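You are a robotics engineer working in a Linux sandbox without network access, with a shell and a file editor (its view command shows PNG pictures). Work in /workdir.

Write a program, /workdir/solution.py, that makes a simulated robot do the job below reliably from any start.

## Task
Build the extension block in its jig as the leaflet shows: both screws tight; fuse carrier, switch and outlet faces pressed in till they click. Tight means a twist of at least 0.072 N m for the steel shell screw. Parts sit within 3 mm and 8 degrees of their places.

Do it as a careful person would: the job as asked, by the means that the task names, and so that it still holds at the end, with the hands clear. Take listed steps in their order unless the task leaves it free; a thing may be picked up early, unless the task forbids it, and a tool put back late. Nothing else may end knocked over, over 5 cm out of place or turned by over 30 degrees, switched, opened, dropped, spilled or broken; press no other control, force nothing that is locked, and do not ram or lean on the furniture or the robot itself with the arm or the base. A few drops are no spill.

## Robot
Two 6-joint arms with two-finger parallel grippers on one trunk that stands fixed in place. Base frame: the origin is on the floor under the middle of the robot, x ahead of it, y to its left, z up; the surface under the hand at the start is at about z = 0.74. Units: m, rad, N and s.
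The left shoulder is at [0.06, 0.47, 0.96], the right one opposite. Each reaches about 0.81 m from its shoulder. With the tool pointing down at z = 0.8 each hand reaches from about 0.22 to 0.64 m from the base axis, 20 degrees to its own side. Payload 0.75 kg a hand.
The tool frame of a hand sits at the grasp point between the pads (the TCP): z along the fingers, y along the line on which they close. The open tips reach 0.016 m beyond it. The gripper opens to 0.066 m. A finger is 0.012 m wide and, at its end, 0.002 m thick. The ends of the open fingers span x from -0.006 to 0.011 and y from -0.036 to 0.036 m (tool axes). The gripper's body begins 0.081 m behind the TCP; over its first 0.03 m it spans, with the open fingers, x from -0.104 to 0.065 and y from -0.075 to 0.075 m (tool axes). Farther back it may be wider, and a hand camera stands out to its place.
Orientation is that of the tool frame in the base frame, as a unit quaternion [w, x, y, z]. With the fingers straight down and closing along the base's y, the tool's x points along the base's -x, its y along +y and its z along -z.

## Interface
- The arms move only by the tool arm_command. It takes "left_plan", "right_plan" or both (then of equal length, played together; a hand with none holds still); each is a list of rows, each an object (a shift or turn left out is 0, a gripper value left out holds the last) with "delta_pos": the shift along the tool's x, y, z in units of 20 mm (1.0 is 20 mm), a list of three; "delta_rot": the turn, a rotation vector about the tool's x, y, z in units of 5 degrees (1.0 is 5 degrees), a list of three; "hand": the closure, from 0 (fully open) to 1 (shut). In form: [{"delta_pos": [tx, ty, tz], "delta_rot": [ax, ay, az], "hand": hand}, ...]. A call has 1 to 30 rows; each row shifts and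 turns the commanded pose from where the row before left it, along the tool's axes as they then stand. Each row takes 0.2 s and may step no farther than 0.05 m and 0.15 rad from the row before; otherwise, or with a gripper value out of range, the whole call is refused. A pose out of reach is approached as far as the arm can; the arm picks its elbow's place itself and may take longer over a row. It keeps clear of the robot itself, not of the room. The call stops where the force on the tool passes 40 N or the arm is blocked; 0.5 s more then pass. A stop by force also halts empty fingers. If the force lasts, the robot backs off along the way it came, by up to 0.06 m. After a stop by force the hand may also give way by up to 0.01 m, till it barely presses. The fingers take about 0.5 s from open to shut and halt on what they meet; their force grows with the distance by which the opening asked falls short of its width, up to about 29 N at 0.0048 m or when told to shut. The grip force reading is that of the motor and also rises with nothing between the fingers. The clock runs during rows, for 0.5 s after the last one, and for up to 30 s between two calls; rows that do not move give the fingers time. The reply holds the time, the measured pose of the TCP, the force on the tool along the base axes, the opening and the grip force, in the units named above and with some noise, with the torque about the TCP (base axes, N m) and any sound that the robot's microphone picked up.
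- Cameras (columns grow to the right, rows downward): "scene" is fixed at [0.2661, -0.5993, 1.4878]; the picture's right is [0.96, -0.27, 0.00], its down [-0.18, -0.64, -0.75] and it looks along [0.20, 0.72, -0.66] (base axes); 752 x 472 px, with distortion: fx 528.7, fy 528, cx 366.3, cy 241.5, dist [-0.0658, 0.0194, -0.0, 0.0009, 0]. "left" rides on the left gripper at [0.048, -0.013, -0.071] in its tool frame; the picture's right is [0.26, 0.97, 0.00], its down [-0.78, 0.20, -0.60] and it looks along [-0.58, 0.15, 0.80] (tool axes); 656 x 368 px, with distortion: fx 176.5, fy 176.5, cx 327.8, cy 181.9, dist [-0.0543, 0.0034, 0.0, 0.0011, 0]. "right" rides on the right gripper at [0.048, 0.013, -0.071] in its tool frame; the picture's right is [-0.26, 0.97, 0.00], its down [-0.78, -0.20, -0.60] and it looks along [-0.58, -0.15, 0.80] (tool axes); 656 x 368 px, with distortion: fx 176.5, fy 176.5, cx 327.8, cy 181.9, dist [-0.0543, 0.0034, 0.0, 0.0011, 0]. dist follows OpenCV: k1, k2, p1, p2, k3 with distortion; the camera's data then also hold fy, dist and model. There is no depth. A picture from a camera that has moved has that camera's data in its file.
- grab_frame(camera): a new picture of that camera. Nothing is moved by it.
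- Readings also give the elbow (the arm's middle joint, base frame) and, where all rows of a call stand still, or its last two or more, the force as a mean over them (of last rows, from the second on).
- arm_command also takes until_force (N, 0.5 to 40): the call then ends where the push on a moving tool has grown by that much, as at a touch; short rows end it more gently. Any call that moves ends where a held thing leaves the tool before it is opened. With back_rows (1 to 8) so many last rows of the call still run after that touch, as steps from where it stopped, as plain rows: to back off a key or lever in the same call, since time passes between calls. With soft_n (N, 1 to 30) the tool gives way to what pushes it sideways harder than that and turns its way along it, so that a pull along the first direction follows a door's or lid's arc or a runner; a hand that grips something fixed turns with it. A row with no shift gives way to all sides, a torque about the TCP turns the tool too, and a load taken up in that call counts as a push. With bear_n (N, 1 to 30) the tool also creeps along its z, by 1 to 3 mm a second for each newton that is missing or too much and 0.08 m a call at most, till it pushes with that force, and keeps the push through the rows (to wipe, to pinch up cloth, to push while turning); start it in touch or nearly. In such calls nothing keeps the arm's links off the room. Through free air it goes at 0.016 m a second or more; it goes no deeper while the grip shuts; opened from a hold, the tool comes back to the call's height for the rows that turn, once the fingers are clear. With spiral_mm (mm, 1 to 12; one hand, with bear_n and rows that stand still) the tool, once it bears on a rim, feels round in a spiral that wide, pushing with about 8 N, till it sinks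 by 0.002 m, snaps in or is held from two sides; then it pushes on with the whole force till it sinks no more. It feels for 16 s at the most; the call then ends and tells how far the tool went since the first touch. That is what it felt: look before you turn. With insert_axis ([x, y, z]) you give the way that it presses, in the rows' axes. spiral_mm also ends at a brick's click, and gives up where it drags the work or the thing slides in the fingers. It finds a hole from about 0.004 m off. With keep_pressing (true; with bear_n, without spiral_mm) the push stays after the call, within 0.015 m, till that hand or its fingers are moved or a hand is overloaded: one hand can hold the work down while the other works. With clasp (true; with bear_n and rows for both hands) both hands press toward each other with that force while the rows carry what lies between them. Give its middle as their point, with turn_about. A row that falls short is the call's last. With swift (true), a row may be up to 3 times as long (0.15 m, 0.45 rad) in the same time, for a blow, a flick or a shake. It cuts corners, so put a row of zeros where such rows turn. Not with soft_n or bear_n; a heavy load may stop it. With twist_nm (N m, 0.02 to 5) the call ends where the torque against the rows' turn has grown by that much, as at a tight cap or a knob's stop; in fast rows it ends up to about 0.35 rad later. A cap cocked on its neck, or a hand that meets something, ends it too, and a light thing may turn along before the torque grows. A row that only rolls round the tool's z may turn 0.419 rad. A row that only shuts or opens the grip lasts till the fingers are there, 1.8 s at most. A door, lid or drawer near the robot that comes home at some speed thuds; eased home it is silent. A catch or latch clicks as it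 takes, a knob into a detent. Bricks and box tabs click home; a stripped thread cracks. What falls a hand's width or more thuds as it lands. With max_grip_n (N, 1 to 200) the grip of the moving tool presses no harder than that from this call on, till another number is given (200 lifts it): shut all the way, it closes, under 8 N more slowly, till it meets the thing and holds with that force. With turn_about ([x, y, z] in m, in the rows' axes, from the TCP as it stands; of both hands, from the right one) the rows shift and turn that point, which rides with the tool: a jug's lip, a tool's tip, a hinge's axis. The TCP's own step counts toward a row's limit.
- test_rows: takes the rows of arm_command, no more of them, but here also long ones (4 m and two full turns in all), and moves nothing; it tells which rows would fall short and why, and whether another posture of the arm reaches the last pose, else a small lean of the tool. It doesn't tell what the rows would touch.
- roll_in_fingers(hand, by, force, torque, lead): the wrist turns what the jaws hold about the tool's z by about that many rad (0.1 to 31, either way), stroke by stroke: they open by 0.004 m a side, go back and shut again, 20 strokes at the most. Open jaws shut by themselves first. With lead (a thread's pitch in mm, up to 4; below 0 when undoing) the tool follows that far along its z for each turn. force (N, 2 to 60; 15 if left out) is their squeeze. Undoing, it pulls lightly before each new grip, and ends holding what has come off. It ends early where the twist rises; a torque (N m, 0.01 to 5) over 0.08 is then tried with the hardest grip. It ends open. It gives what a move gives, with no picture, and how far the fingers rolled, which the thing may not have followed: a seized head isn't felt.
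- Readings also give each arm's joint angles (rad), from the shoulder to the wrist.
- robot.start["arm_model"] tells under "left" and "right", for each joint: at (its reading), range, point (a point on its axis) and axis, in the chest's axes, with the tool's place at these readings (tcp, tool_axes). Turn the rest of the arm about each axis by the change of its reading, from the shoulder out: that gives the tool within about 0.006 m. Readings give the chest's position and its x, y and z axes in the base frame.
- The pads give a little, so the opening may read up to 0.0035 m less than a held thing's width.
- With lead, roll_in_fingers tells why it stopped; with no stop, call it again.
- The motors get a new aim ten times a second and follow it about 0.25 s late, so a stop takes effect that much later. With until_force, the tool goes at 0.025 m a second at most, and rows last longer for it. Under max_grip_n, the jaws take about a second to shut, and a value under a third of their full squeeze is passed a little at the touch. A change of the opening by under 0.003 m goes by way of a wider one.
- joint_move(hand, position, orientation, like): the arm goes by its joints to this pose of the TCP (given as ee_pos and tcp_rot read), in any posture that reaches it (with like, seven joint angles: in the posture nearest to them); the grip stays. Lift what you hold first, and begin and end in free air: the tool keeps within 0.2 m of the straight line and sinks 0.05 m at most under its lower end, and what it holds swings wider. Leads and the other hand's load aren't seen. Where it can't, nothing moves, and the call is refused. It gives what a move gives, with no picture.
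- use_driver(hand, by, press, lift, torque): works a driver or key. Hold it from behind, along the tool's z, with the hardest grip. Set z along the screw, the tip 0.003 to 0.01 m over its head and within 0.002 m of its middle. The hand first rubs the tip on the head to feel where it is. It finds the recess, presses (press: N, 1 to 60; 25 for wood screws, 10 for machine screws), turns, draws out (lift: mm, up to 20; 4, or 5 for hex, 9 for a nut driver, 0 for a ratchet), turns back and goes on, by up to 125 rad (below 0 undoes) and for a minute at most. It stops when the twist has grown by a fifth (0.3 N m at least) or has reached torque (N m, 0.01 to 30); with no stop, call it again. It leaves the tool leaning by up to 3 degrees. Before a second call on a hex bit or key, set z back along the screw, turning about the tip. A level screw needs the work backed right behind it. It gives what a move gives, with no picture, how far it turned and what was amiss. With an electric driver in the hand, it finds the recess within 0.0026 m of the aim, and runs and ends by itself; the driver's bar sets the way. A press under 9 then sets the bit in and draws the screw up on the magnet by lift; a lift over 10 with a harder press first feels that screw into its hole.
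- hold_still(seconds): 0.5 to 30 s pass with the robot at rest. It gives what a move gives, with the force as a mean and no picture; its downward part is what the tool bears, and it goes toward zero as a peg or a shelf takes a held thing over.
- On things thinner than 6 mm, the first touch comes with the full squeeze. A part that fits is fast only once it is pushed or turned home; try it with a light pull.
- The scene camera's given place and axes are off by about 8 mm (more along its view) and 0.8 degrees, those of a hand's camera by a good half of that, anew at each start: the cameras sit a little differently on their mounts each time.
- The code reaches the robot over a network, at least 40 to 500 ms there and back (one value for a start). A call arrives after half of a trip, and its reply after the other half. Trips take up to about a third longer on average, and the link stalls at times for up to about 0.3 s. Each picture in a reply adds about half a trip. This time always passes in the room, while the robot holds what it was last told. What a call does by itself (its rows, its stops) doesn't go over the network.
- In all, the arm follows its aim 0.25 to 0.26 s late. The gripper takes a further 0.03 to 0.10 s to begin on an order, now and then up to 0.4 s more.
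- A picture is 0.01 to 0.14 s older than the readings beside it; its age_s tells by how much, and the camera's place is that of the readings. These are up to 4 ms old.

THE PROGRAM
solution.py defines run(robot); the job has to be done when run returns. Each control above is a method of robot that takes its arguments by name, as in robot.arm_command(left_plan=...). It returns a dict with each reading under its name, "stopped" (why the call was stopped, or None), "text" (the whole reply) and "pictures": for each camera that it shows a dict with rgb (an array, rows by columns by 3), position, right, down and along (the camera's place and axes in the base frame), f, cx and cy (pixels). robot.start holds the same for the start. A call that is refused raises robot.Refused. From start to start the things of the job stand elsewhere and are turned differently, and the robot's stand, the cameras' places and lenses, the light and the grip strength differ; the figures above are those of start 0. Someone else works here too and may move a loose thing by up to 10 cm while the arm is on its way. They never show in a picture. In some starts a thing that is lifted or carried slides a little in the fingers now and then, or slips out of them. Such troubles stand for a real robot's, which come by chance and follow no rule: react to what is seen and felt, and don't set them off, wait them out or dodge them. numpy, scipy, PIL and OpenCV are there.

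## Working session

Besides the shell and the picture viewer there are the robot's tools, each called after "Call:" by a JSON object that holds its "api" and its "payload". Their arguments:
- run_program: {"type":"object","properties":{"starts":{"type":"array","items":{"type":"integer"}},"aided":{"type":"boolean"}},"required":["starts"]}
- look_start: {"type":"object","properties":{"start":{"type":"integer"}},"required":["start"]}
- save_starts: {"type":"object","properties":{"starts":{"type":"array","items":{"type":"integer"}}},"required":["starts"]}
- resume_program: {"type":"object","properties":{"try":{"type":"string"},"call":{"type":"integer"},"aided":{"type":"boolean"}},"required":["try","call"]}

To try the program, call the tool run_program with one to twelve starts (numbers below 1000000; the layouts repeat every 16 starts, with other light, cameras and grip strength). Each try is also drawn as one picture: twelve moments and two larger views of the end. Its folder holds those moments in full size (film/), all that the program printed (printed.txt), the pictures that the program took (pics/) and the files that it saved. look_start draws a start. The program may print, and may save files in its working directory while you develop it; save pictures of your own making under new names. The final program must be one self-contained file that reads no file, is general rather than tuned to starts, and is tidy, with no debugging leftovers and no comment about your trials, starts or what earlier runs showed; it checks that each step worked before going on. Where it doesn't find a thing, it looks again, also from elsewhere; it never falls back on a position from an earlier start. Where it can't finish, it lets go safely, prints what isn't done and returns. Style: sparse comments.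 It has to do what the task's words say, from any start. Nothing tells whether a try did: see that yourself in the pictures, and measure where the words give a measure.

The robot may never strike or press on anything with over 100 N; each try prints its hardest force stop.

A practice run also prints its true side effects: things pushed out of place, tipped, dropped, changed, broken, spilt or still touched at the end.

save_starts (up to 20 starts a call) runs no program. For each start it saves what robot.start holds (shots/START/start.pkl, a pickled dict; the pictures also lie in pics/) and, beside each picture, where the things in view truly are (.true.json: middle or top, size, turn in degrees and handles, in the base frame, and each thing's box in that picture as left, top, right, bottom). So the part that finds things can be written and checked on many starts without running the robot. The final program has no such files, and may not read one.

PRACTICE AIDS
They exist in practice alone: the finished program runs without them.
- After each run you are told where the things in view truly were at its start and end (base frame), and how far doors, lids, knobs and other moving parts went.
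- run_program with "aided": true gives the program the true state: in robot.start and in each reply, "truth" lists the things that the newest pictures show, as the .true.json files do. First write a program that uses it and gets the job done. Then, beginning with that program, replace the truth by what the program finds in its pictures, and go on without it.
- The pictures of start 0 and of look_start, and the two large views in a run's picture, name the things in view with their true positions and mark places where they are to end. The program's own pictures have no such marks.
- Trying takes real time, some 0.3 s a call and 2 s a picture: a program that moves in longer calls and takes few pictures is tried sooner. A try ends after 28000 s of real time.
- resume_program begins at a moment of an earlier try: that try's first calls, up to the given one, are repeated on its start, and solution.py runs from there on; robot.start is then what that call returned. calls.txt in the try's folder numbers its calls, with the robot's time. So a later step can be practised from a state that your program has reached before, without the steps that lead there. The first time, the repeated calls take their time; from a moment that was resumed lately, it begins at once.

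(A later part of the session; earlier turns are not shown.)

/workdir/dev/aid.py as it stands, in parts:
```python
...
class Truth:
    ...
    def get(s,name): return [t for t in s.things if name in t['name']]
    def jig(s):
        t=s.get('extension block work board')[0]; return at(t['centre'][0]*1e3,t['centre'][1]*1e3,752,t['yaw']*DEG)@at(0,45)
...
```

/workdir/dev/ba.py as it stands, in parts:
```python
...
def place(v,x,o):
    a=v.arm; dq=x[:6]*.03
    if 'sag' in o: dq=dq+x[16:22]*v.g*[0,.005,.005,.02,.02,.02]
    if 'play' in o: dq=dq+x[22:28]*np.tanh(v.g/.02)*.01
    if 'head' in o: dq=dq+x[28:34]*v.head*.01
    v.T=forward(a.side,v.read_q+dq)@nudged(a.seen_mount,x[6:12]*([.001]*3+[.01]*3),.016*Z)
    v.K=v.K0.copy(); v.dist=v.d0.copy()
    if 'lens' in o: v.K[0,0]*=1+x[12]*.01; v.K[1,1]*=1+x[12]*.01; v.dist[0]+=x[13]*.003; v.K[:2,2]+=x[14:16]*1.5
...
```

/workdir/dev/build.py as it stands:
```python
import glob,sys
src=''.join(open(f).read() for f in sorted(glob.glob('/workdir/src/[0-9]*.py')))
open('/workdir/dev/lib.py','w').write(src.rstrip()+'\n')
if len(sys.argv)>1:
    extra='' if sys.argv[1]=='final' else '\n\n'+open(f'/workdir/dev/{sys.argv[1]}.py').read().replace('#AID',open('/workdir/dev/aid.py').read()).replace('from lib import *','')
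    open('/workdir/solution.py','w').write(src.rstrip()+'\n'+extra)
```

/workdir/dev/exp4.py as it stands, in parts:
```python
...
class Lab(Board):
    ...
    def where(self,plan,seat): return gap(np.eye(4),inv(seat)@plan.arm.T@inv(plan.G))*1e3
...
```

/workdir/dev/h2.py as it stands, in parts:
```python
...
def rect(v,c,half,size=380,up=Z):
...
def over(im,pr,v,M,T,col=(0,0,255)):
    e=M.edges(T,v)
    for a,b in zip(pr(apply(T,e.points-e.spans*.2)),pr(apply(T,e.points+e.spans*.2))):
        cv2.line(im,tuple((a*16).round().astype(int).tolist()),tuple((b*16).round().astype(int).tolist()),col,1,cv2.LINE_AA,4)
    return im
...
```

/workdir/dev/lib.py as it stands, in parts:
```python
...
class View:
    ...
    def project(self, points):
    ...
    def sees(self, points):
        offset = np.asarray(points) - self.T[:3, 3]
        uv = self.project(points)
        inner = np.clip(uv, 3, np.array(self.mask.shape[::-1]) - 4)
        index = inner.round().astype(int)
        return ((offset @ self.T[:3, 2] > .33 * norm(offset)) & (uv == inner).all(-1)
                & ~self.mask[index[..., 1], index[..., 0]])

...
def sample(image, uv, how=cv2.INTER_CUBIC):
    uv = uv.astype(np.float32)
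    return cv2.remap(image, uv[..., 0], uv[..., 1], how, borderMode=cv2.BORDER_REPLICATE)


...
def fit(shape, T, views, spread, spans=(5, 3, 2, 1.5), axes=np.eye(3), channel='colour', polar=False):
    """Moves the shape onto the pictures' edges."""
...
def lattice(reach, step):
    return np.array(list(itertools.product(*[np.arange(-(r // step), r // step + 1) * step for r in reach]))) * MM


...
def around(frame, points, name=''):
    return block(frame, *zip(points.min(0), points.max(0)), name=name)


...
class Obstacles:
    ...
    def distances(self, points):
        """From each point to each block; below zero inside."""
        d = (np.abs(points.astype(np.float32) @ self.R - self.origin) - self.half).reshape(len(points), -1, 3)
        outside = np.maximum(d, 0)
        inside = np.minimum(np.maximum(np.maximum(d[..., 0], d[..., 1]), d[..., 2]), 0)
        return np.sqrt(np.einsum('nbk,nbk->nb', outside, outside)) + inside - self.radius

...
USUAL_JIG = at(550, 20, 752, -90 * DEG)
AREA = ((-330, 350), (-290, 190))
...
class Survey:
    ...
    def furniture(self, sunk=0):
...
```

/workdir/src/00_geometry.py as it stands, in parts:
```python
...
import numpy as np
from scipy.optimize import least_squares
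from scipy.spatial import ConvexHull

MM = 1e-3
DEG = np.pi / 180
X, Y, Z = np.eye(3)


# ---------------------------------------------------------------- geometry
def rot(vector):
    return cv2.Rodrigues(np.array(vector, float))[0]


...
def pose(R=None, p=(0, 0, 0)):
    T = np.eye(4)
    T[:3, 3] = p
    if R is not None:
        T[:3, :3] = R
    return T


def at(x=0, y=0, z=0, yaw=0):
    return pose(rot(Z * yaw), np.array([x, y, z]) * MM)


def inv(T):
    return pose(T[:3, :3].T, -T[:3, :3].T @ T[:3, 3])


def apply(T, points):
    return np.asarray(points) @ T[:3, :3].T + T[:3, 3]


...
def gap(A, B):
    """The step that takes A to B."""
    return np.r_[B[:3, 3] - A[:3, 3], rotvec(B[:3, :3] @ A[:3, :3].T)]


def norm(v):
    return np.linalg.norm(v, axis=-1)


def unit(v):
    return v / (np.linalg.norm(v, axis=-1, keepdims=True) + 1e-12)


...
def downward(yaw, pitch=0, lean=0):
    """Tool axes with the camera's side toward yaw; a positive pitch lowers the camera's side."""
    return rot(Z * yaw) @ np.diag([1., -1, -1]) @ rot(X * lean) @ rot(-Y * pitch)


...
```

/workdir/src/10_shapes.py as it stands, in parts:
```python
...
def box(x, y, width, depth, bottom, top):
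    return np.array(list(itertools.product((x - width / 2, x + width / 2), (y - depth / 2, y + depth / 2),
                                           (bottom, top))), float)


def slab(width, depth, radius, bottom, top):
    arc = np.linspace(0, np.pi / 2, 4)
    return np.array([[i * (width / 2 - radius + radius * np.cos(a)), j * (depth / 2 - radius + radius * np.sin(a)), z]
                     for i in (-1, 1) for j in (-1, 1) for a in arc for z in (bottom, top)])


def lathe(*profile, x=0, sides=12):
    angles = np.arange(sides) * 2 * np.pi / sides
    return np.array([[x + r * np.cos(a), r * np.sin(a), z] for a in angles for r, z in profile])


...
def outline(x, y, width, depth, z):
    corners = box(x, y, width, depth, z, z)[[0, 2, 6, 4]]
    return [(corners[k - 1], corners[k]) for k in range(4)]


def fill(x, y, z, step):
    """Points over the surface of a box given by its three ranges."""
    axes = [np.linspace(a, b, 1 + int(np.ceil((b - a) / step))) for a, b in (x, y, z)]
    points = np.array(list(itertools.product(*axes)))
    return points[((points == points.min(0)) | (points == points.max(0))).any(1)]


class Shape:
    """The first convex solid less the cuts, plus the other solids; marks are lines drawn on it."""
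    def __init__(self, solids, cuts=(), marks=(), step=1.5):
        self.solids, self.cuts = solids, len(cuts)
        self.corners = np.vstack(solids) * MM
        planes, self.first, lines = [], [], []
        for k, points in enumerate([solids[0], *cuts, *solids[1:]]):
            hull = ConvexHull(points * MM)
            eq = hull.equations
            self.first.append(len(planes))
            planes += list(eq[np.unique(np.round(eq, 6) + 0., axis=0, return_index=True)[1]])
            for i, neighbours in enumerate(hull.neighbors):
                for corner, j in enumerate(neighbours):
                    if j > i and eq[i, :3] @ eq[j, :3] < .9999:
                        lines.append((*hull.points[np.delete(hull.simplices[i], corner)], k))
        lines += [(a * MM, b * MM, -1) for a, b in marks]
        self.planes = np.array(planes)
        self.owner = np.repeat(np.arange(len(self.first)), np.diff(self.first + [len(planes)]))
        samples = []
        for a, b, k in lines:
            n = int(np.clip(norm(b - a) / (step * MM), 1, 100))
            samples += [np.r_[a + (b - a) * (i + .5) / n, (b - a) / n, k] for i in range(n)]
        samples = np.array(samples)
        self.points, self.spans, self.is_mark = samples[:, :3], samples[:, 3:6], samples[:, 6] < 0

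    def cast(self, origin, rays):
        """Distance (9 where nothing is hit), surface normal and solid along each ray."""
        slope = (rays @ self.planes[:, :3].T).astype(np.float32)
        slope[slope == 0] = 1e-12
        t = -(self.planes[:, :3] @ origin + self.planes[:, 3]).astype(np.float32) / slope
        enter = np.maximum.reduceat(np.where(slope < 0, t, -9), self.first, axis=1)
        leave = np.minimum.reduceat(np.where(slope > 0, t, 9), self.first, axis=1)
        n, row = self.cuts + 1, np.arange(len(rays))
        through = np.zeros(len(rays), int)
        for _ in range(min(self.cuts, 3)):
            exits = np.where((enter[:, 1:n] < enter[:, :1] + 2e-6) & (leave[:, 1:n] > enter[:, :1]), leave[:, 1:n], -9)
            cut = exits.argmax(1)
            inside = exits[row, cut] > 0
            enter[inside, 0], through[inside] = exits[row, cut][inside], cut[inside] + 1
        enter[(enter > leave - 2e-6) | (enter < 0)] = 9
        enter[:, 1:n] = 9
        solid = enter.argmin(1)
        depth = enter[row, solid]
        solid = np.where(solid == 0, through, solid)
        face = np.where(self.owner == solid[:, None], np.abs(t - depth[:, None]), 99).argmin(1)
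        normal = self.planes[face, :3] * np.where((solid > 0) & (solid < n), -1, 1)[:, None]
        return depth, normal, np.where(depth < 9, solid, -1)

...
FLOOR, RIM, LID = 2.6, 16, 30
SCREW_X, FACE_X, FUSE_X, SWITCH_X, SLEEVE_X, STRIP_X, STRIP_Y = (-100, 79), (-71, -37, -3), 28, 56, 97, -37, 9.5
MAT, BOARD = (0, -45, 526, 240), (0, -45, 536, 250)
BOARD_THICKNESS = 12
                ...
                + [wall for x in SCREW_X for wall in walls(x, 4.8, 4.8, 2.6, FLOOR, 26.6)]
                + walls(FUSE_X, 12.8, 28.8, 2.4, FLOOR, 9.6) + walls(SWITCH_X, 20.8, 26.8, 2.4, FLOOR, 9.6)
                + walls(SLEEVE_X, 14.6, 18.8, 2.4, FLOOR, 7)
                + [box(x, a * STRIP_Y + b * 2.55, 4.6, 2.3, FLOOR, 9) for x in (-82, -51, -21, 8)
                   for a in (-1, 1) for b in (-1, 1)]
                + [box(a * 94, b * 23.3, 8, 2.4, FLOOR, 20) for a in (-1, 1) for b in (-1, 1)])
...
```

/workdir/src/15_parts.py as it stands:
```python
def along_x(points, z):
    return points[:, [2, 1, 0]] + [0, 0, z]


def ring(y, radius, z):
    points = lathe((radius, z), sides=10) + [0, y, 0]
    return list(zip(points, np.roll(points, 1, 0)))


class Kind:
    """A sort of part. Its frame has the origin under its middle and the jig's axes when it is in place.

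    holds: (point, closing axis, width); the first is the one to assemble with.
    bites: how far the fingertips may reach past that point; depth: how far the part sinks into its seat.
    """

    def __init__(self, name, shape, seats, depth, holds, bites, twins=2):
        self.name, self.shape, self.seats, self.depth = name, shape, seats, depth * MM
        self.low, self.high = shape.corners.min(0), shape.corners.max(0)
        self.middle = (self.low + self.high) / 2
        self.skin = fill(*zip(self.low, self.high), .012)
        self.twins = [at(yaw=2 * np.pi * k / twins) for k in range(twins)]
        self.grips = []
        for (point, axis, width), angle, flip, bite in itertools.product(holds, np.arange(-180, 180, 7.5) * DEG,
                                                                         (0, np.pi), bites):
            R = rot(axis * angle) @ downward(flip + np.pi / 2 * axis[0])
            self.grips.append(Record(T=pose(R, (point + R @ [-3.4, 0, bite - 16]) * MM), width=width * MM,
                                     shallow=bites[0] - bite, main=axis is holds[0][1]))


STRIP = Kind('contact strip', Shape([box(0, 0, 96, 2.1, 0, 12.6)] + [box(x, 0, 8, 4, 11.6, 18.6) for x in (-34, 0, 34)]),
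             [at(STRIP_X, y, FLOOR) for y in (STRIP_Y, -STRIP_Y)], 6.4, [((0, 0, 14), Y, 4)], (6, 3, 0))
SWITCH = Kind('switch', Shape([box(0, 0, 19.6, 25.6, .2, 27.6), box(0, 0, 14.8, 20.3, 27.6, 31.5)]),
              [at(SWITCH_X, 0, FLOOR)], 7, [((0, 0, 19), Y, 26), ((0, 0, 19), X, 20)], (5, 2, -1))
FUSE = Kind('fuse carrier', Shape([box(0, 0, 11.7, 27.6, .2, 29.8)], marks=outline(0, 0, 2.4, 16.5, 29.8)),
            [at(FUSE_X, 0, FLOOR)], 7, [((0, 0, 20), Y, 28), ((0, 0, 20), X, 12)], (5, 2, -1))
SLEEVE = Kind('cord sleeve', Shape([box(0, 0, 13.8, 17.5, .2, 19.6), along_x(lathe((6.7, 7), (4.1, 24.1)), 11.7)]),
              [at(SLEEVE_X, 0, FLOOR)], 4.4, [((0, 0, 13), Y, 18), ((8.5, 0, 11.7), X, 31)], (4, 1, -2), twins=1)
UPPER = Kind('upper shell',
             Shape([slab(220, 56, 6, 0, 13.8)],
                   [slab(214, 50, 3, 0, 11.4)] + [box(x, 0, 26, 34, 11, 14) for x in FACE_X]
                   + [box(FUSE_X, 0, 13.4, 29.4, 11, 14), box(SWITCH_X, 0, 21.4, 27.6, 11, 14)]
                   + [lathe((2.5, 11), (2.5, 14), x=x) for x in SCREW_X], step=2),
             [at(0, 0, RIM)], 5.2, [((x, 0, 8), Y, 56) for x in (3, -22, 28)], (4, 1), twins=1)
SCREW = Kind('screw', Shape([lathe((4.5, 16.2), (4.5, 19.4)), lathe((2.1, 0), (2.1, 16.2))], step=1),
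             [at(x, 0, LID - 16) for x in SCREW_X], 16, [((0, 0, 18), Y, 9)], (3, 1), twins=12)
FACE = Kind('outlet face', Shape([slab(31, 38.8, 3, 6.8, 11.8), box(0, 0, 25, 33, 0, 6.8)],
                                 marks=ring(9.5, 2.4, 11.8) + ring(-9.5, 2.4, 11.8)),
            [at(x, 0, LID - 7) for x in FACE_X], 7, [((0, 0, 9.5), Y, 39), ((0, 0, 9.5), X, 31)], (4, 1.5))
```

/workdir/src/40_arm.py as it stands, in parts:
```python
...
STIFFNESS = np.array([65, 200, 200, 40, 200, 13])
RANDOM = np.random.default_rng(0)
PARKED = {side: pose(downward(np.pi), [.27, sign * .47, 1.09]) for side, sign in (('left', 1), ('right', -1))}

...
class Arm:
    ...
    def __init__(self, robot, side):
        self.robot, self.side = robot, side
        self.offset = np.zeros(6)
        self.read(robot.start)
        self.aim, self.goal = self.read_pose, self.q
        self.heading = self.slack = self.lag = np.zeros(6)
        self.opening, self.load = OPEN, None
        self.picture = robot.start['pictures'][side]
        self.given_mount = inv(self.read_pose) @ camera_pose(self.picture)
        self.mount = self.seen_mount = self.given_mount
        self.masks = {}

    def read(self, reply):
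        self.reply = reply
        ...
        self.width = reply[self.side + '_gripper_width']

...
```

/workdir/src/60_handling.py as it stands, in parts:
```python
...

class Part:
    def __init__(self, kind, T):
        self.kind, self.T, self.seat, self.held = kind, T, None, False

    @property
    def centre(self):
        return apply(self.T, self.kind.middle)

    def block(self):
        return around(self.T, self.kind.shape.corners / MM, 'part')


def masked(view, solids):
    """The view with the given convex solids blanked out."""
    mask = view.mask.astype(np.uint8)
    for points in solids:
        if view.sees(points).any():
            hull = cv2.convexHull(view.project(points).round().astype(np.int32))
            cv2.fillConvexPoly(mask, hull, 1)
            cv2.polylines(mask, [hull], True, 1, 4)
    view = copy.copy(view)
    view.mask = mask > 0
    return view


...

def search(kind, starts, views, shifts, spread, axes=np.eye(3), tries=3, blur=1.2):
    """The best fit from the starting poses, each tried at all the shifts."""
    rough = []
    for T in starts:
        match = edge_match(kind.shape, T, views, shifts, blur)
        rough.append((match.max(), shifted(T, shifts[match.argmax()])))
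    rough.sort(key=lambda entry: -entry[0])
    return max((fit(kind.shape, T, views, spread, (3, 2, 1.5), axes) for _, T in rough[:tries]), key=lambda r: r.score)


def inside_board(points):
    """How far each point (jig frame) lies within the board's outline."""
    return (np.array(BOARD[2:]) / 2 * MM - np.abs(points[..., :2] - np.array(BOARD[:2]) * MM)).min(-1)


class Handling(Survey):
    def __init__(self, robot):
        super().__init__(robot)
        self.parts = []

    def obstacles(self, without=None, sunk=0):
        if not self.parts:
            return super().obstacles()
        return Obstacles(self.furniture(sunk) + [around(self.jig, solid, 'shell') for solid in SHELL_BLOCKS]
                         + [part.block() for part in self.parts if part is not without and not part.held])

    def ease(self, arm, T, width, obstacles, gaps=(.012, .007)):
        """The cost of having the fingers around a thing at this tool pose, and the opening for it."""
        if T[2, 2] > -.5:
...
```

View /workdir/v/a.png

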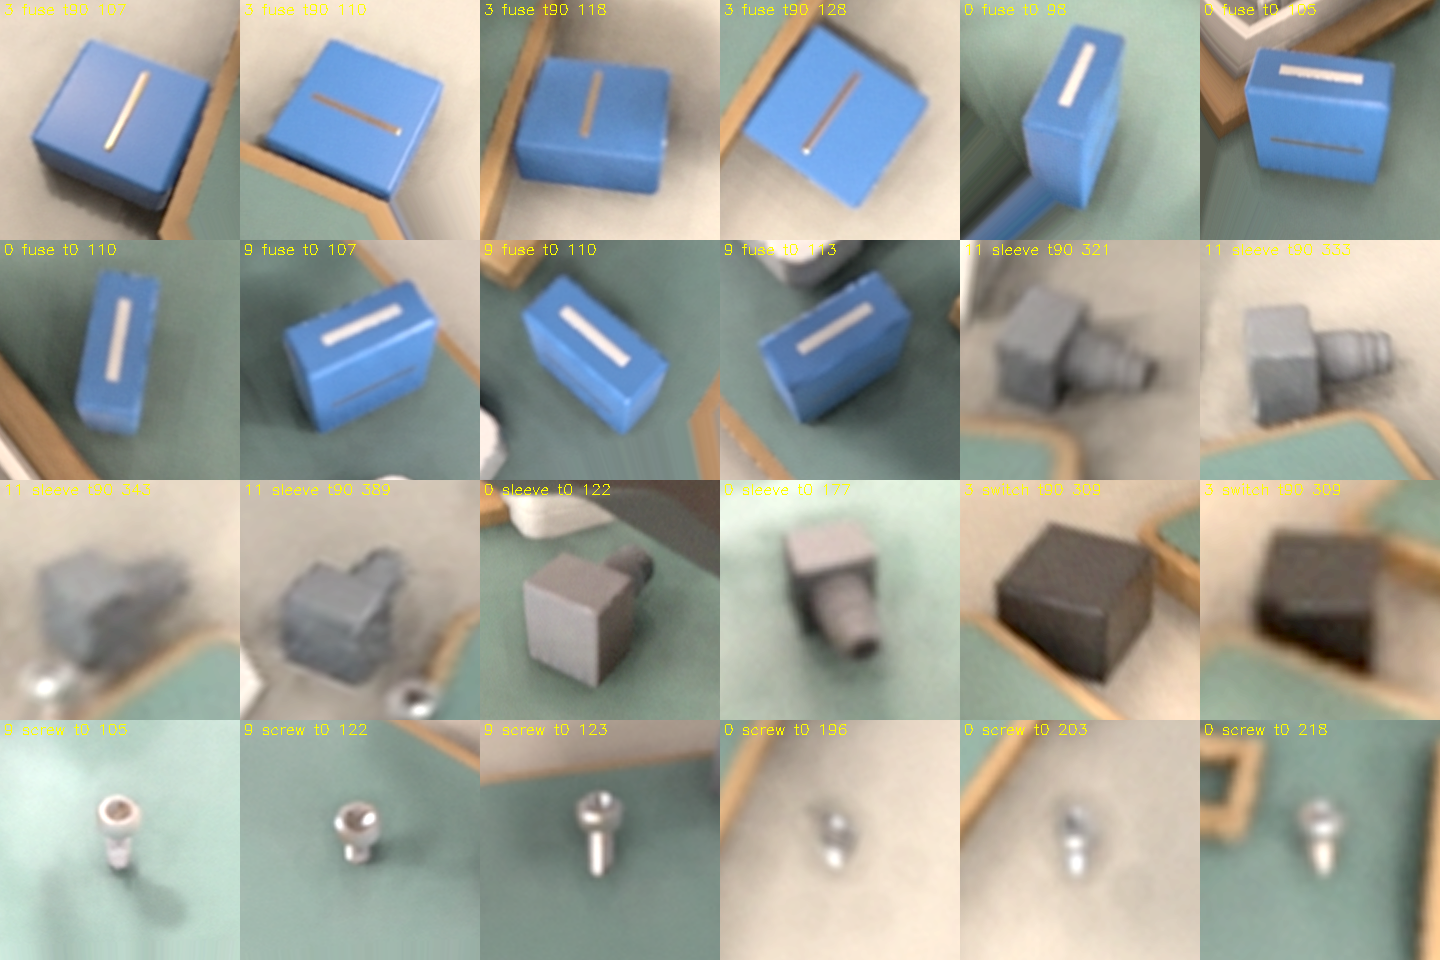

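```bash
cd /workdir/src; python3 - <<'E'
import re
s=open('00_geometry.py').read()
s=s.replace("from scipy.optimize import least_squares\nfrom scipy.spatial import ConvexHull\n","from scipy.spatial import ConvexHull\nfrom scipy.spatial.transform import Rotation\n")
s=s.replace("X, Y, Z = np.eye(3)\n","X, Y, Z = np.eye(3)\nRANDOM = np.random.default_rng(0)\n")
open('00_geometry.py','w').write(s)
s=open('40_arm.py').read().replace("RANDOM = np.random.default_rng(0)\n","")
s=s.replace("        self.masks = {}\n\n    def read","        self.masks, self.mat_colour = {}, None\n\n    def read")
open('40_arm.py','w').write(s)

s=open('10_shapes.py').read()
s=s.replace('''    def cast(self, origin, rays):''','''    def holds(self, points):
        within = np.maximum.reduceat(points @ self.planes[:, :3].T + self.planes[:, 3], self.first, axis=1) < 0
        return within[:, 0] & ~within[:, 1:self.cuts + 1].any(1) | within[:, self.cuts + 1:].any(1)

    def cast(self, origin, rays):''')
s=s.replace('''[box(x, a * STRIP_Y + b * 2.55, 4.6, 2.3, FLOOR, 9) for x in (-82, -51, -21, 8)
                   for a in (-1, 1) for b in (-1, 1)]''','''[box(STRIP_X + x, a * STRIP_Y + b * 2.5, 4.7, 2.4, FLOOR, 9.2) for x in (-44, -16, 16, 44)
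                   for a in (-1, 1) for b in (-1, 1)]
                + [box(STRIP_X + b * 49.7, a * STRIP_Y, 2.4, 6, FLOOR, 9.2) for a in (-1, 1) for b in (-1, 1)]''')
s=s.replace("walls(FUSE_X, 12.8, 28.8, 2.4, FLOOR, 9.6) + walls(SWITCH_X, 20.8, 26.8, 2.4, FLOOR, 9.6)","walls(FUSE_X, 12.5, 28.5, 2.7, FLOOR, 9.7) + walls(SWITCH_X, 20.5, 26.5, 2.7, FLOOR, 9.7)")
s=s.replace("walls(SLEEVE_X, 14.6, 18.8, 2.4, FLOOR, 7)","walls(SLEEVE_X, 14.5, 18.6, 2.6, FLOOR, 7.1)")
open('10_shapes.py','w').write(s)

s=open('15_parts.py').read()
a=s.index('class Kind'); 
s=s[:a]+'''class Kind:
    """A sort of part. Its frame has the origin under its middle and the jig's axes when it is in place.

    holds: (point, closing axis, width); the first is the one to assemble with.
    bites: how far the fingertips may reach past that point.
    depth: how far the part sinks into its seat; catch: how much of that is left when it meets its snap or thread.
    patch: a box on the part and its colours, which tell its top from its bottom.
    """

    def __init__(self, name, colours, shape, seats, depth, holds, bites, catch=0, twins=2, patch=None):
        self.name, self.colours, self.shape, self.seats, self.patch = name, colours, shape, seats, patch
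        self.depth, self.catch = depth * MM, catch * MM
        self.low, self.high = shape.corners.min(0), shape.corners.max(0)
        self.middle, self.size = (self.low + self.high) / 2, norm(self.high - self.low)
        self.skin = fill(*zip(self.low, self.high), .012)
        inner = RANDOM.uniform(self.low, self.high, (600, 3))
        self.inner = inner[shape.holds(inner)][:70] - self.middle
        margin = .003 + .02 * self.size
        self.outer = fill(*zip(self.low - margin, self.high + margin), margin + .1 * self.size) - self.middle
        self.twins = [at(yaw=2 * np.pi * k / twins) for k in range(twins)]
        self.grips = []
        for (point, axis, width), angle, flip, bite in itertools.product(holds, np.arange(-180, 180, 7.5) * DEG,
                                                                         (0, np.pi), bites):
            R = rot(axis * angle) @ downward(flip + np.pi / 2 * axis[0])
            self.grips.append(Record(T=pose(R, (point + R @ [-3.4, 0, bite - 16]) * MM), width=width * MM,
                                     shallow=bites[0] - bite, main=axis is holds[0][1]))


STRIP = Kind('contact strip', ['brass'],
             Shape([box(0, 0, 96, 2.1, 0, 12.6)] + [box(x, 0, 8, 4, 11.6, 18.6) for x in (-34, 0, 34)]),
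             [at(STRIP_X, y, FLOOR) for y in (STRIP_Y, -STRIP_Y)], 6.6, [((0, 0, 14), Y, 4)], (6, 3, 0))
SWITCH = Kind('switch', ['black', 'red'], Shape([box(0, 0, 19.6, 25.6, .2, 27.6), box(0, 0, 14.8, 20.3, 27.6, 31.5)]),
              [at(SWITCH_X, 0, FLOOR)], 7, [((0, 0, 19), Y, 26), ((0, 0, 19), X, 20)], (8, 5, 2, -1), catch=4.4,
              patch=(box(0, 0, 16, 22, 28, 33), ['red']))
FUSE = Kind('fuse carrier', ['blue'], Shape([box(0, 0, 11.7, 27.6, .2, 29.8)], marks=outline(0, 0, 2.4, 16.5, 29.8)),
            [at(FUSE_X, 0, FLOOR)], 7, [((0, 0, 20), Y, 28), ((0, 0, 20), X, 12)], (9, 5, 2, -1), catch=4.4,
            patch=(box(0, 0, 14, 19, 11, 13), ['brass', 'wood', 'bench', 'grey', 'white', 'black']))
SLEEVE = Kind('cord sleeve', ['grey'],
              Shape([box(0, 0, 13.8, 17.5, .2, 19.6), along_x(lathe((6.7, 7), (4.1, 24.1)), 11.7)]),
              [at(SLEEVE_X, 0, FLOOR)], 4.4, [((0, 0, 13), Y, 18), ((8.5, 0, 11.7), X, 31)], (6, 3, 0, -2), twins=1)
UPPER = Kind('upper shell', ['white'],
             Shape([slab(220, 56, 6, 0, 13.8)],
                   [slab(214, 50, 3, 0, 11.4)] + [box(x, 0, 26, 34, 11, 14) for x in FACE_X]
                   + [box(FUSE_X, 0, 13.4, 29.4, 11, 14), box(SWITCH_X, 0, 21.4, 27.6, 11, 14)]
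                   + [lathe((2.5, 11), (2.5, 14), x=x) for x in SCREW_X], step=2),
             [at(0, 0, RIM)], 4.5, [((x, 0, 8), Y, 56) for x in (3, -22, 28)], (5, 2), twins=1)
SCREW = Kind('screw', ['steel'], Shape([lathe((4.5, 16.2), (4.5, 19.4)), lathe((2.1, 0), (2.1, 16.2))], step=1),
             [at(x, 0, LID - 16) for x in SCREW_X], 16, [((0, 0, 18), Y, 9)], (4, 2), catch=8, twins=12)
FACE = Kind('outlet face', ['pink'], Shape([slab(31, 38.8, 3, 6.8, 11.8), box(0, 0, 25, 33, 0, 6.8)],
                                           marks=ring(9.5, 2.4, 11.8) + ring(-9.5, 2.4, 11.8)),
            [at(x, 0, LID - 7) for x in FACE_X], 7, [((0, 0, 9.5), Y, 39), ((0, 0, 9.5), X, 31)], (4, 1.5), catch=4)
KINDS = STRIP, SWITCH, FUSE, SLEEVE, UPPER, SCREW, FACE


class Part:
    def __init__(self, kind, T):
        self.kind, self.T, self.seat, self.held = kind, T, None, False

    @property
    def centre(self):
        return apply(self.T, self.kind.middle)

    def block(self):
        return around(self.T, self.kind.shape.corners / MM, 'part')

    def solids(self):
        return [apply(self.T, solid * MM) for solid in self.kind.shape.solids]


'''
open('15_parts.py','w').write(s)
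s=open('60_handling.py').read()
a=s.index('class Part'); b=s.index('def search'); s=s[:a]+s[b:]
a=s.index('def inside_board'); b=s.index('class Handling'); s=s[:a]+s[b:]
s=s.replace("class Handling(Survey):\n    def __init__(self, robot):\n        super().__init__(robot)\n        self.parts = []\n\n","class Handling(Finder):\n")
open('60_handling.py','w').write(s)
E
cat > 55_finding.py <<'E'
# ---------------------------------------------------------------- finding the parts

# Red over green, blue over green and brightness, as logarithms relative to the mat: their means and spreads.
COLOURS = {
    'mat': ((0, 0, 0), (.045, .035, .45)),
    'bench': ((.26, -.02, .35), (.035, .027, .25)),
    'wood': ((.42, -.27, .1), (.08, .07, .4)),
    'white': ((.23, .02, .72), (.035, .027, .17)),
    'grey': ((.21, .07, -.2), (.04, .035, .33)),
    'black': ((.17, .03, -1.1), (.09, .08, .3)),
    'red': ((1.2, -.05, -.5), (.3, .1, .5)),
    'blue': ((-.25, .45, -.1), (.17, .1, .5)),
    'pink': ((.44, .06, .45), (.06, .04, .35)),
    'brass': ((.33, -.65, -.6), (.1, .17, .5)),
}


def tints(view):
    logs = cv2.GaussianBlur(np.log(view.rgb + np.float32(8)), (0, 0), .6)
    raw = cv2.transform(logs, np.array([[1, -1, 0], [0, -1, 1], [1 / 3] * 3]))
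    few = raw[::3, ::3][~view.mask[::3, ::3]]
    if view.arm.mat_colour is None:
        view.arm.mat_colour = np.median(few[(few[:, 0] < -.07) & (few[:, 1] < .05)], 0)
    mat = few[(np.abs(few - view.arm.mat_colour) < (.06, .06, .6)).all(1)]
    return raw - (np.median(mat, 0) if len(mat) > 300 else view.arm.mat_colour)


def spots(view, tint):
    """How much each pixel differs from nearly all of a ring around it, as a screw's do."""
    rows, columns = np.indices(view.mask.shape, np.float32)
    drop = sum(k * w for k, w in zip(((columns - view.K[0, 2]) / view.K[0, 0], (rows - view.K[1, 2]) / view.K[1, 1], 1),
                                     -view.T[2, :3]))
    radius = np.clip(view.K[0, 0] * .0105 * drop / (view.T[2, 3] - USUAL_JIG[2, 3]), 3, 40).astype(np.float32)
    scaled = tint / np.float32([.1, .06, .17])
    differences = []
    for angle in np.arange(12) * 30 * DEG:
        other = cv2.remap(scaled, columns + radius * float(np.cos(angle)), rows + radius * float(np.sin(angle)),
                          cv2.INTER_LINEAR, borderMode=cv2.BORDER_REPLICATE)
        differences.append(cv2.transform((other - scaled) ** 2, np.ones((1, 3))))
    third = np.partition(np.dstack(differences), 2)[..., 2]
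    return third / (third + .7) / (1 + ((tint[..., 0] - .21) / .14) ** 4 + ((tint[..., 1] - .03) / .1) ** 4)


def chance(view, colours):
    """A picture of how likely each pixel has one of the colours, from 0 to 255."""
    if 'mat' not in view.cache:
        tint = tints(view)
        odds = {name: 1 / (1 + cv2.transform((tint - np.float32(mean)) ** 2, np.array([spread]) ** -2.) / 6) ** 4
                for name, (mean, spread) in COLOURS.items()}
        total = sum(odds.values()) + 1e-5
        view.cache.update({name: (255 * part / total).astype(np.uint8) for name, part in odds.items()})
    if colours == ['steel'] and 'steel' not in view.cache:
        view.cache['steel'] = (255 * spots(view, tints(view))).astype(np.uint8)
    return sum(view.cache[name] for name in colours)


def masked(view, solids):
    """The view with the given convex solids blanked out."""
    mask = view.mask.astype(np.uint8)
    for points in solids:
        if view.sees(np.vstack([points, points.mean(0)])).any():
            hull = cv2.convexHull(view.project(points).round().astype(np.int32))
            cv2.fillConvexPoly(mask, hull, 1)
            cv2.polylines(mask, [hull], True, 1, 3)
    view = copy.copy(view)
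    view.mask = mask > 0
    return view


def presence(kind, views, points):
    """How well the views agree that each point (an array of rows and columns) has the kind's colour."""
    total, weight = 0, 2.5
    for view in views:
        near = view.sees(points) * (.2 / norm(points - view.T[:3, 3])) ** 2 * 8
        total = total + near * sample(chance(view, kind.colours), view.project(points), cv2.INTER_LINEAR) / 255
        weight = weight + near
    return total / weight


def agreement(kind, T, views):
    """How much more of the kind's colour lies within its outline than around it; likewise for its patch."""
    sums = np.zeros((4, 2))
    for view in views:
        ray = unit(apply(T, kind.middle) - view.T[:3, 3])
        u = unit(np.cross(ray, T[:3, np.argmax(kind.high - kind.low)] + 1e-3))
        axes = np.array([u, np.cross(ray, u)])
        flat = (kind.outer @ T[:3, :3].T) @ axes.T
        grid = np.stack(np.meshgrid(*np.linspace(flat.min(0), flat.max(0), 36).T), -1).reshape(-1, 2)
        points = apply(T, kind.middle) + grid @ axes
        points = points[view.sees(points)]
        if len(points) < 30:
            continue
        origin = apply(inv(T), view.T[:3, 3])
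        rays = unit(apply(inv(T), points) - origin)
        depth = kind.shape.cast(origin, rays)[0]
        uv, weight = view.project(points)[None], norm(origin) ** -2
        groups = [(depth < 9, depth == 9, kind.colours)]
        if kind.patch:
            hits = (origin + rays * depth[:, None]) / MM
            on = ((hits > kind.patch[0].min(0)) & (hits < kind.patch[0].max(0))).all(1)
            groups.append((on, ~on & (depth < 9), kind.patch[1]))
        for k, (inside, outside, colours) in enumerate(groups):
            values = sample(chance(view, colours), uv, cv2.INTER_LINEAR)[0] / 255
            sums[2 * k:2 * k + 2] += [[weight * values[where].sum(), weight * where.sum()] for where in (inside, outside)]
    means = sums[:, 0] / (sums[:, 1] + 1e-9)
    return means[0] - means[1], means[2] - means[3]


def inside_board(points):
    """How far each point (jig frame) lies within the board's outline."""
    return (np.array(BOARD[2:]) / 2 * MM - np.abs(points[..., :2] - np.array(BOARD[:2]) * MM)).min(-1)


def flat_poses(kind):
    if kind is SCREW:
        return [np.eye(3), rot(Y * 81.5 * DEG), rot(Y * np.pi)]
    sides = [rot(X * np.pi / 2), rot(Y * np.pi / 2)] + [rot(-X * np.pi / 2), rot(-Y * np.pi / 2)] * (kind is SLEEVE)
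    return [np.eye(3), rot(X * np.pi)] + sides[:{FACE: 0, UPPER: 0, STRIP: 1}.get(kind, 4)]


class Finder(Survey):
    def __init__(self, robot):
        super().__init__(robot)
        self.parts = []

    def resting(self, kind, R, spots):
        """The heights of a part's middle at which it touches the board or the bench."""
        rims = np.vstack([fill(*zip(solid.min(0), solid.max(0)), 14 if kind.size < .1 else 30) for solid in
                          kind.shape.solids]) * MM if kind is not SCREW else kind.shape.corners
        points = (rims - kind.middle) @ np.swapaxes(R, -1, -2) + (spots * [1, 1, 0])[..., None, :]
        ground = self.jig[2, 3] - BOARD_THICKNESS * MM * (inside_board(apply(inv(self.jig), points)) < .001)
        return (ground - points[..., 2]).max(-1)

    def guesses(self, kind, views, spot, loose):
        """Poses near the spot that fill the space of the kind's colour, found by random climbing."""
        cell = np.clip(kind.size / 50, .0015, .004)
        reach = .62 * kind.size + .014
        low = np.r_[spot[:2] - reach, self.jig[2, 3] - .013]
        shape = (np.array([2 * reach, 2 * reach, .08 if loose else .058]) / cell).astype(int)
        cells = low + cell * np.moveaxis(np.indices(shape), 0, -1)
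        volume = presence(kind, views, cells.reshape(shape[0], -1, 3).astype(np.float32)).reshape(shape)
        probes = np.vstack([kind.inner, kind.outer])
        weights = np.r_[np.full(len(kind.inner), 1 / len(kind.inner)), np.full(len(kind.outer), -1 / len(kind.outer))]

        def rate(R, p):
            rest = self.resting(kind, R, p)
            p[..., 2] = np.maximum(p[..., 2], rest) if loose else rest
            index = np.clip((probes @ np.swapaxes(R, -1, -2) + (p - low)[..., None, :]) / cell + .5, 0, shape - 1)
            return volume[tuple(np.moveaxis(index.astype(int), -1, 0))] @ weights

        def turns(vectors):
            return Rotation.from_rotvec(vectors.reshape(-1, 3)).as_matrix().reshape(*vectors.shape, 3)

        flats = flat_poses(kind)
        tips = flats + [np.eye(3)] * 2 + flats[1:] * loose
        sector = np.tile(np.arange(4), len(tips))
        tilting = np.repeat(np.arange(len(tips)) >= len(flats), 4)
        lean = np.c_[tilting, tilting, 0 * tilting][:, None] * min(.45, .025 / kind.size)
        size = (len(sector), 70, 3)
        R = (turns(RANDOM.normal(size=size) * lean)
             @ turns(Z * (sector[:, None, None] + RANDOM.random(size)[..., :1]) * np.pi / 2) @ np.repeat(tips, 4, 0)[:, None])
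        p = spot + RANDOM.normal(size=size) * (.003 + .06 * kind.size)
        for scale in np.geomspace(1, .1, 10):
            score = rate(R, p)
            pick = np.arange(len(R)), score.argmax(1)
            R, p, score = R[pick], p[pick], score[pick]
            noise = RANDOM.normal(size=(2, len(R), 24, 3)) * scale * (np.arange(24) > 0)[:, None]
            found = sorted(zip(score, tilting, R, p), key=lambda entry: .03 * entry[1] - entry[0])
            R = turns(noise[0] * (lean * .5 + Z * min(.35, .03 / kind.size))) @ R[:, None]
            p = p[:, None] + noise[1] * (.003 + .03 * kind.size)
        poses = []
        for score, tilted, R, p in found:
            T = pose(R, p - R @ kind.middle)
            if score > max(.7 * found[0][0], .05) and not any(
                    norm(gap(T, other @ twin)[3:]) < .25 and flat != tilted for other, flat in poses for twin in kind.twins):
                poses.append((T, not tilted))
        return poses[:8]

    def weigh(self, kind, T, flat, views, spans=(3, 2, 1.5)):
        """Fits a guess to the edges and rates it."""
        found = fit(kind.shape, T, views, (3, 3, .6, .3, .3, 8) if flat else (3, 3, 2, 8, 8, 8), spans)
        found.colour, patch = agreement(kind, found.T, views)
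        found.flat = flat
        found.worth = (found.score + .7 * found.colour + .3 * patch + .04 * flat + .02 * np.round(found.T[2, 2]))
        return found

    def identify(self, kind, views, spot, loose=False):
        points = spot + lattice([kind.size * .4 / MM] * 2 + [0], kind.size * .4 / MM)
        sights = [view.sees(points).mean() ** 2 / norm(view.T[:3, 3] - spot) for view in views]
        views = [views[k] for k in np.argsort(sights)[::-1] if sights[k] > .1][:7]
        fits = [self.weigh(kind, T, flat, views[:4]) for T, flat in self.guesses(kind, views, spot, loose)] if views else []
        return max(fits, key=lambda found: found.worth, default=None)

    def screened(self, kind, views, others):
        """The views without what could be taken for the kind."""
        solids = [solid for part in others for solid in part.solids() if part.kind is kind or kind in (SLEEVE, SCREW)]
        if kind in (UPPER, SLEEVE, SCREW):
            solids += [apply(self.jig, solid * MM) for solid in (slab(220, 56, 6, 0, 18), box(-100, 0, 10, 10, 0, 27),
                                                                 box(79, 0, 10, 10, 0, 27))]
        return [masked(view, solids) for view in views]

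    def detect(self, kind, views, others, count, loose=False):
        """The likeliest parts of a kind in the views, the best first."""
        cell = 2 if kind is SCREW else 4
        xs, ys = (np.arange(low - 40, high + 40, cell) for low, high in AREA)
        ground = apply(self.home, np.stack([*np.meshgrid(xs, ys), np.zeros((len(ys), len(xs)))], -1) * MM)
        ground[..., 2] -= BOARD_THICKNESS * MM * (inside_board(apply(inv(self.jig), ground)) < 0)
        views, found = self.screened(kind, views, others), []
        heights = ((.004, .017) if kind is SCREW else (.012,)) + (.025, .034) * loose
        layers = [cv2.GaussianBlur(presence(kind, views, (ground + Z * h).astype(np.float32)), (0, 0),
                                   min(.15 * kind.size, .02) / MM / cell) for h in heights]
        score, layer = np.max(layers, 0), np.argmax(layers, 0)
        walls = Obstacles([b for b in self.furniture() if b.name in ('leaflet', 'neighbour')])
        for _ in range(count + 10):
            peak = np.unravel_index(score.argmax(), score.shape)
            spot = ground[peak] + Z * heights[layer[peak]]
            if score[peak] < .05 or sum(f.worth > .95 for f in found) >= count or len(found) > count + 3:
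                break
            score[norm(ground - ground[peak]) < .008 + .25 * kind.size] = 0
            best = self.identify(kind, views, spot, loose) if walls.distances(spot[None]).min() > 0 else None
            if best:
                found.append(best)
                views = [masked(view, Part(kind, best.T).solids()) for view in views] if best.worth > .75 else views
                score[norm((ground - apply(best.T, kind.middle))[..., :2]) < .5 * kind.size * (best.worth > .75)] = 0
        return sorted(found, key=lambda f: -f.worth)


E
cd ../dev; python3 build.py; cat > d1.py <<'E'
from dbg import *
KN={k.name:k for k in KINDS}
def load(run):
    S=pickle.load(open(f'/workdir/dev/data/{run}.pkl','rb')); S.__class__=Finder; S.parts=[]
    for a in S.arms.values(): a.mat_colour=None
    return S
def err(k,T,U):
    if k is SCREW: a=np.arccos(np.clip(T[:3,2]@U[:3,2],-1,1))
    else: a=min(norm(gap(T@t,U)[3:]) for t in k.twins)
    return norm(apply(T,k.middle)-apply(U,k.middle))*1e3,a/DEG
if __name__=='__main__':
  only=[a for a in sys.argv[1:] if a[0]!='0']
  for run in [a for a in sys.argv[1:] if a[0]=='0']:
    S=load(run); t0=time.process_time(); out=[]
    for k in FACE,FUSE,SWITCH,STRIP,UPPER,SLEEVE,SCREW:
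        if only and not any(o in k.name for o in only): S.parts+=[Part(k,T) for n,T in S.true if n==k.name]; continue
        n=len(k.seats); F=S.detect(k,S.views,S.parts,n); S.parts+=[Part(k,f.T) for f in F[:n]]; o=[]
        for i,f in enumerate(F[:n+1]):
            e=min(err(k,f.T,T) for nm,T in S.true if nm==k.name); bad=(e[0]>3 or e[1]>9)!=(i>=n)
            o.append(('|' if i==n else '')+f"{f.worth:.2f}"+(f"!!({e[0]:.0f}mm {e[1]:.0f}d s{f.score:.2f} c{f.colour:.2f} {(apply(inv(S.jig)@f.T,k.middle)*1e3).round().astype(int).tolist()})" if bad else ''))
        out.append(k.name.split()[-1][:4]+' '+' '.join(o)+(' MISSING' if len(F)<n else ''))
    print(run[2:],f'{time.process_time()-t0:.0f}s','; '.join(out),flush=True)
E
python3 d1.py 007_start0 007_start3 & python3 d1.py 008_start10 007_start11; wait
```

```text
8_start10 40s face 1.18 1.03 0.88!!(7mm 21d s0.40 c0.60 [-285, -120, 6]) |0.67; carr 1.21; swit 1.29; stri 1.03 0.96!!(1mm 16d s0.49 c0.64 [-205, 1, 9]); shel 1.03 |0.46; slee 1.06; scre 0.98 0.88 |0.58
7_start0 51s face 1.10 0.93 0.79!!(5mm 17d s0.26 c0.73 [-278, -121, 5]) |0.57; carr 1.13; swit 0.70!!(4mm 90d s0.20 c0.39 [287, 31, 0]) |0.68; stri 0.91 0.86!!(5mm 8d s0.36 c0.69 [-201, 40, 10]) |0.25; shel 1.16 |0.48; slee 0.87 |0.28; scre 0.98 0.76!!(495mm 82d s0.39 c0.47 [-311, 60, -9]) |0.63
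7_start11 41s face 1.33 1.28 1.20; carr 1.21; swit 1.31; stri 1.17 1.17 |0.32; shel 0.70!!(32mm 1d s0.47 c0.30 [-51, -221, 2]) |0.60; slee 0.89 |0.41; scre 1.01 0.68!!(352mm 22d s0.40 c0.37 [-339, 113, -2]) |0.63
7_start3 41s face 1.28 1.26 1.20; carr 1.11!!(1mm 176d s0.50 c0.83 [61, -186, -7]); swit 0.78!!(2mm 91d s0.35 c0.54 [286, 67, -2]) |0.65; stri 1.08 1.06; shel 0.25!!(250mm 178d s0.05 c0.20 [-97, -337, -5]) |0.24; slee 1.01; scre 1.02 0.66!!(532mm 82d s0.33 c0.42 [-310, -56, -9]) |0.64
```

```bash
cd /workdir/dev; cat > d2.py <<'E'
from d1 import *
from h2 import rect,over
ims=[];lab=[]
for a in sys.argv[1:]:
    run,name,x,y=a.split(','); S=load(run); k=[k for k in KINDS if name in k.name][0]; c=apply(S.jig,np.array([float(x),float(y),0])*MM)
    T=min([T for n,T in S.true if n==k.name],key=lambda T:norm(T[:3,3]-c)); c=apply(T,k.middle); others=[Part(KN[n],U) for n,U in S.true if U is not T]
    vs=S.screened(k,S.views,others); f=S.identify(k,vs,c); print(a,err(k,f.T,T),f.worth,f.score,f.colour,(apply(inv(S.jig),c)*1e3).round())
    for v in sorted([v for v in S.views if v.sees(c)],key=lambda v:norm(v.T[:3,3]-c))[:3]:
        im,pr=rect(v,c,k.size*.7+.005,250); w=copy.copy(v); w.rgb=np.dstack([chance(v,k.colours)]*3); w.rgb[v.mask]=(0,0,90); w.rgb[0,0]=255
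        ims+=[over(im,pr,v,k.shape,f.T),rect(w,c,k.size*.7+.005,250)[0]]; lab+=[f'{run[2:]} {norm(v.T[:3,3]-c)*1e3:.0f}','']
    while len(ims)%6: ims.append(ims[0]*0); lab.append('')
grid(ims,6,labels=lab)
E
python3 d2.py 007_start0,switch,288,36 007_start0,screw,181,-194 007_start3,upper,0,-107 007_start11,upper,0,-200 007_start3,screw,246,-70
```

```text
007_start0,switch,288,36 (np.float64(3.791632858182169), np.float64(91.31858716665631)) 0.6442973137966669 0.1522539377436191 0.40599267871777245 [286.  35.  -0.]
007_start0,screw,181,-194 (np.float64(0.4074983170944987), np.float64(0.01347297740243504)) 0.6727039153132934 0.29113716466733386 0.4593810723513708 [ 181. -194.   -2.]
007_start3,upper,0,-107 (np.float64(0.39507449688397894), np.float64(0.14351083880253113)) 1.1868138527634078 0.6919252879965279 0.6212693782383998 [  -0. -107.    7.]
007_start11,upper,0,-200 (np.float64(0.42269919300197795), np.float64(0.05427023516622043)) 1.085808254963656 0.6567351049375847 0.5843902143229591 [ -81. -213.    2.]
007_start3,screw,246,-70 (np.float64(0.5057212872109693), np.float64(0.006438493083540581)) 0.635262463885106 0.2977976761090233 0.39637826825154665 [246. -70.  10.]
```

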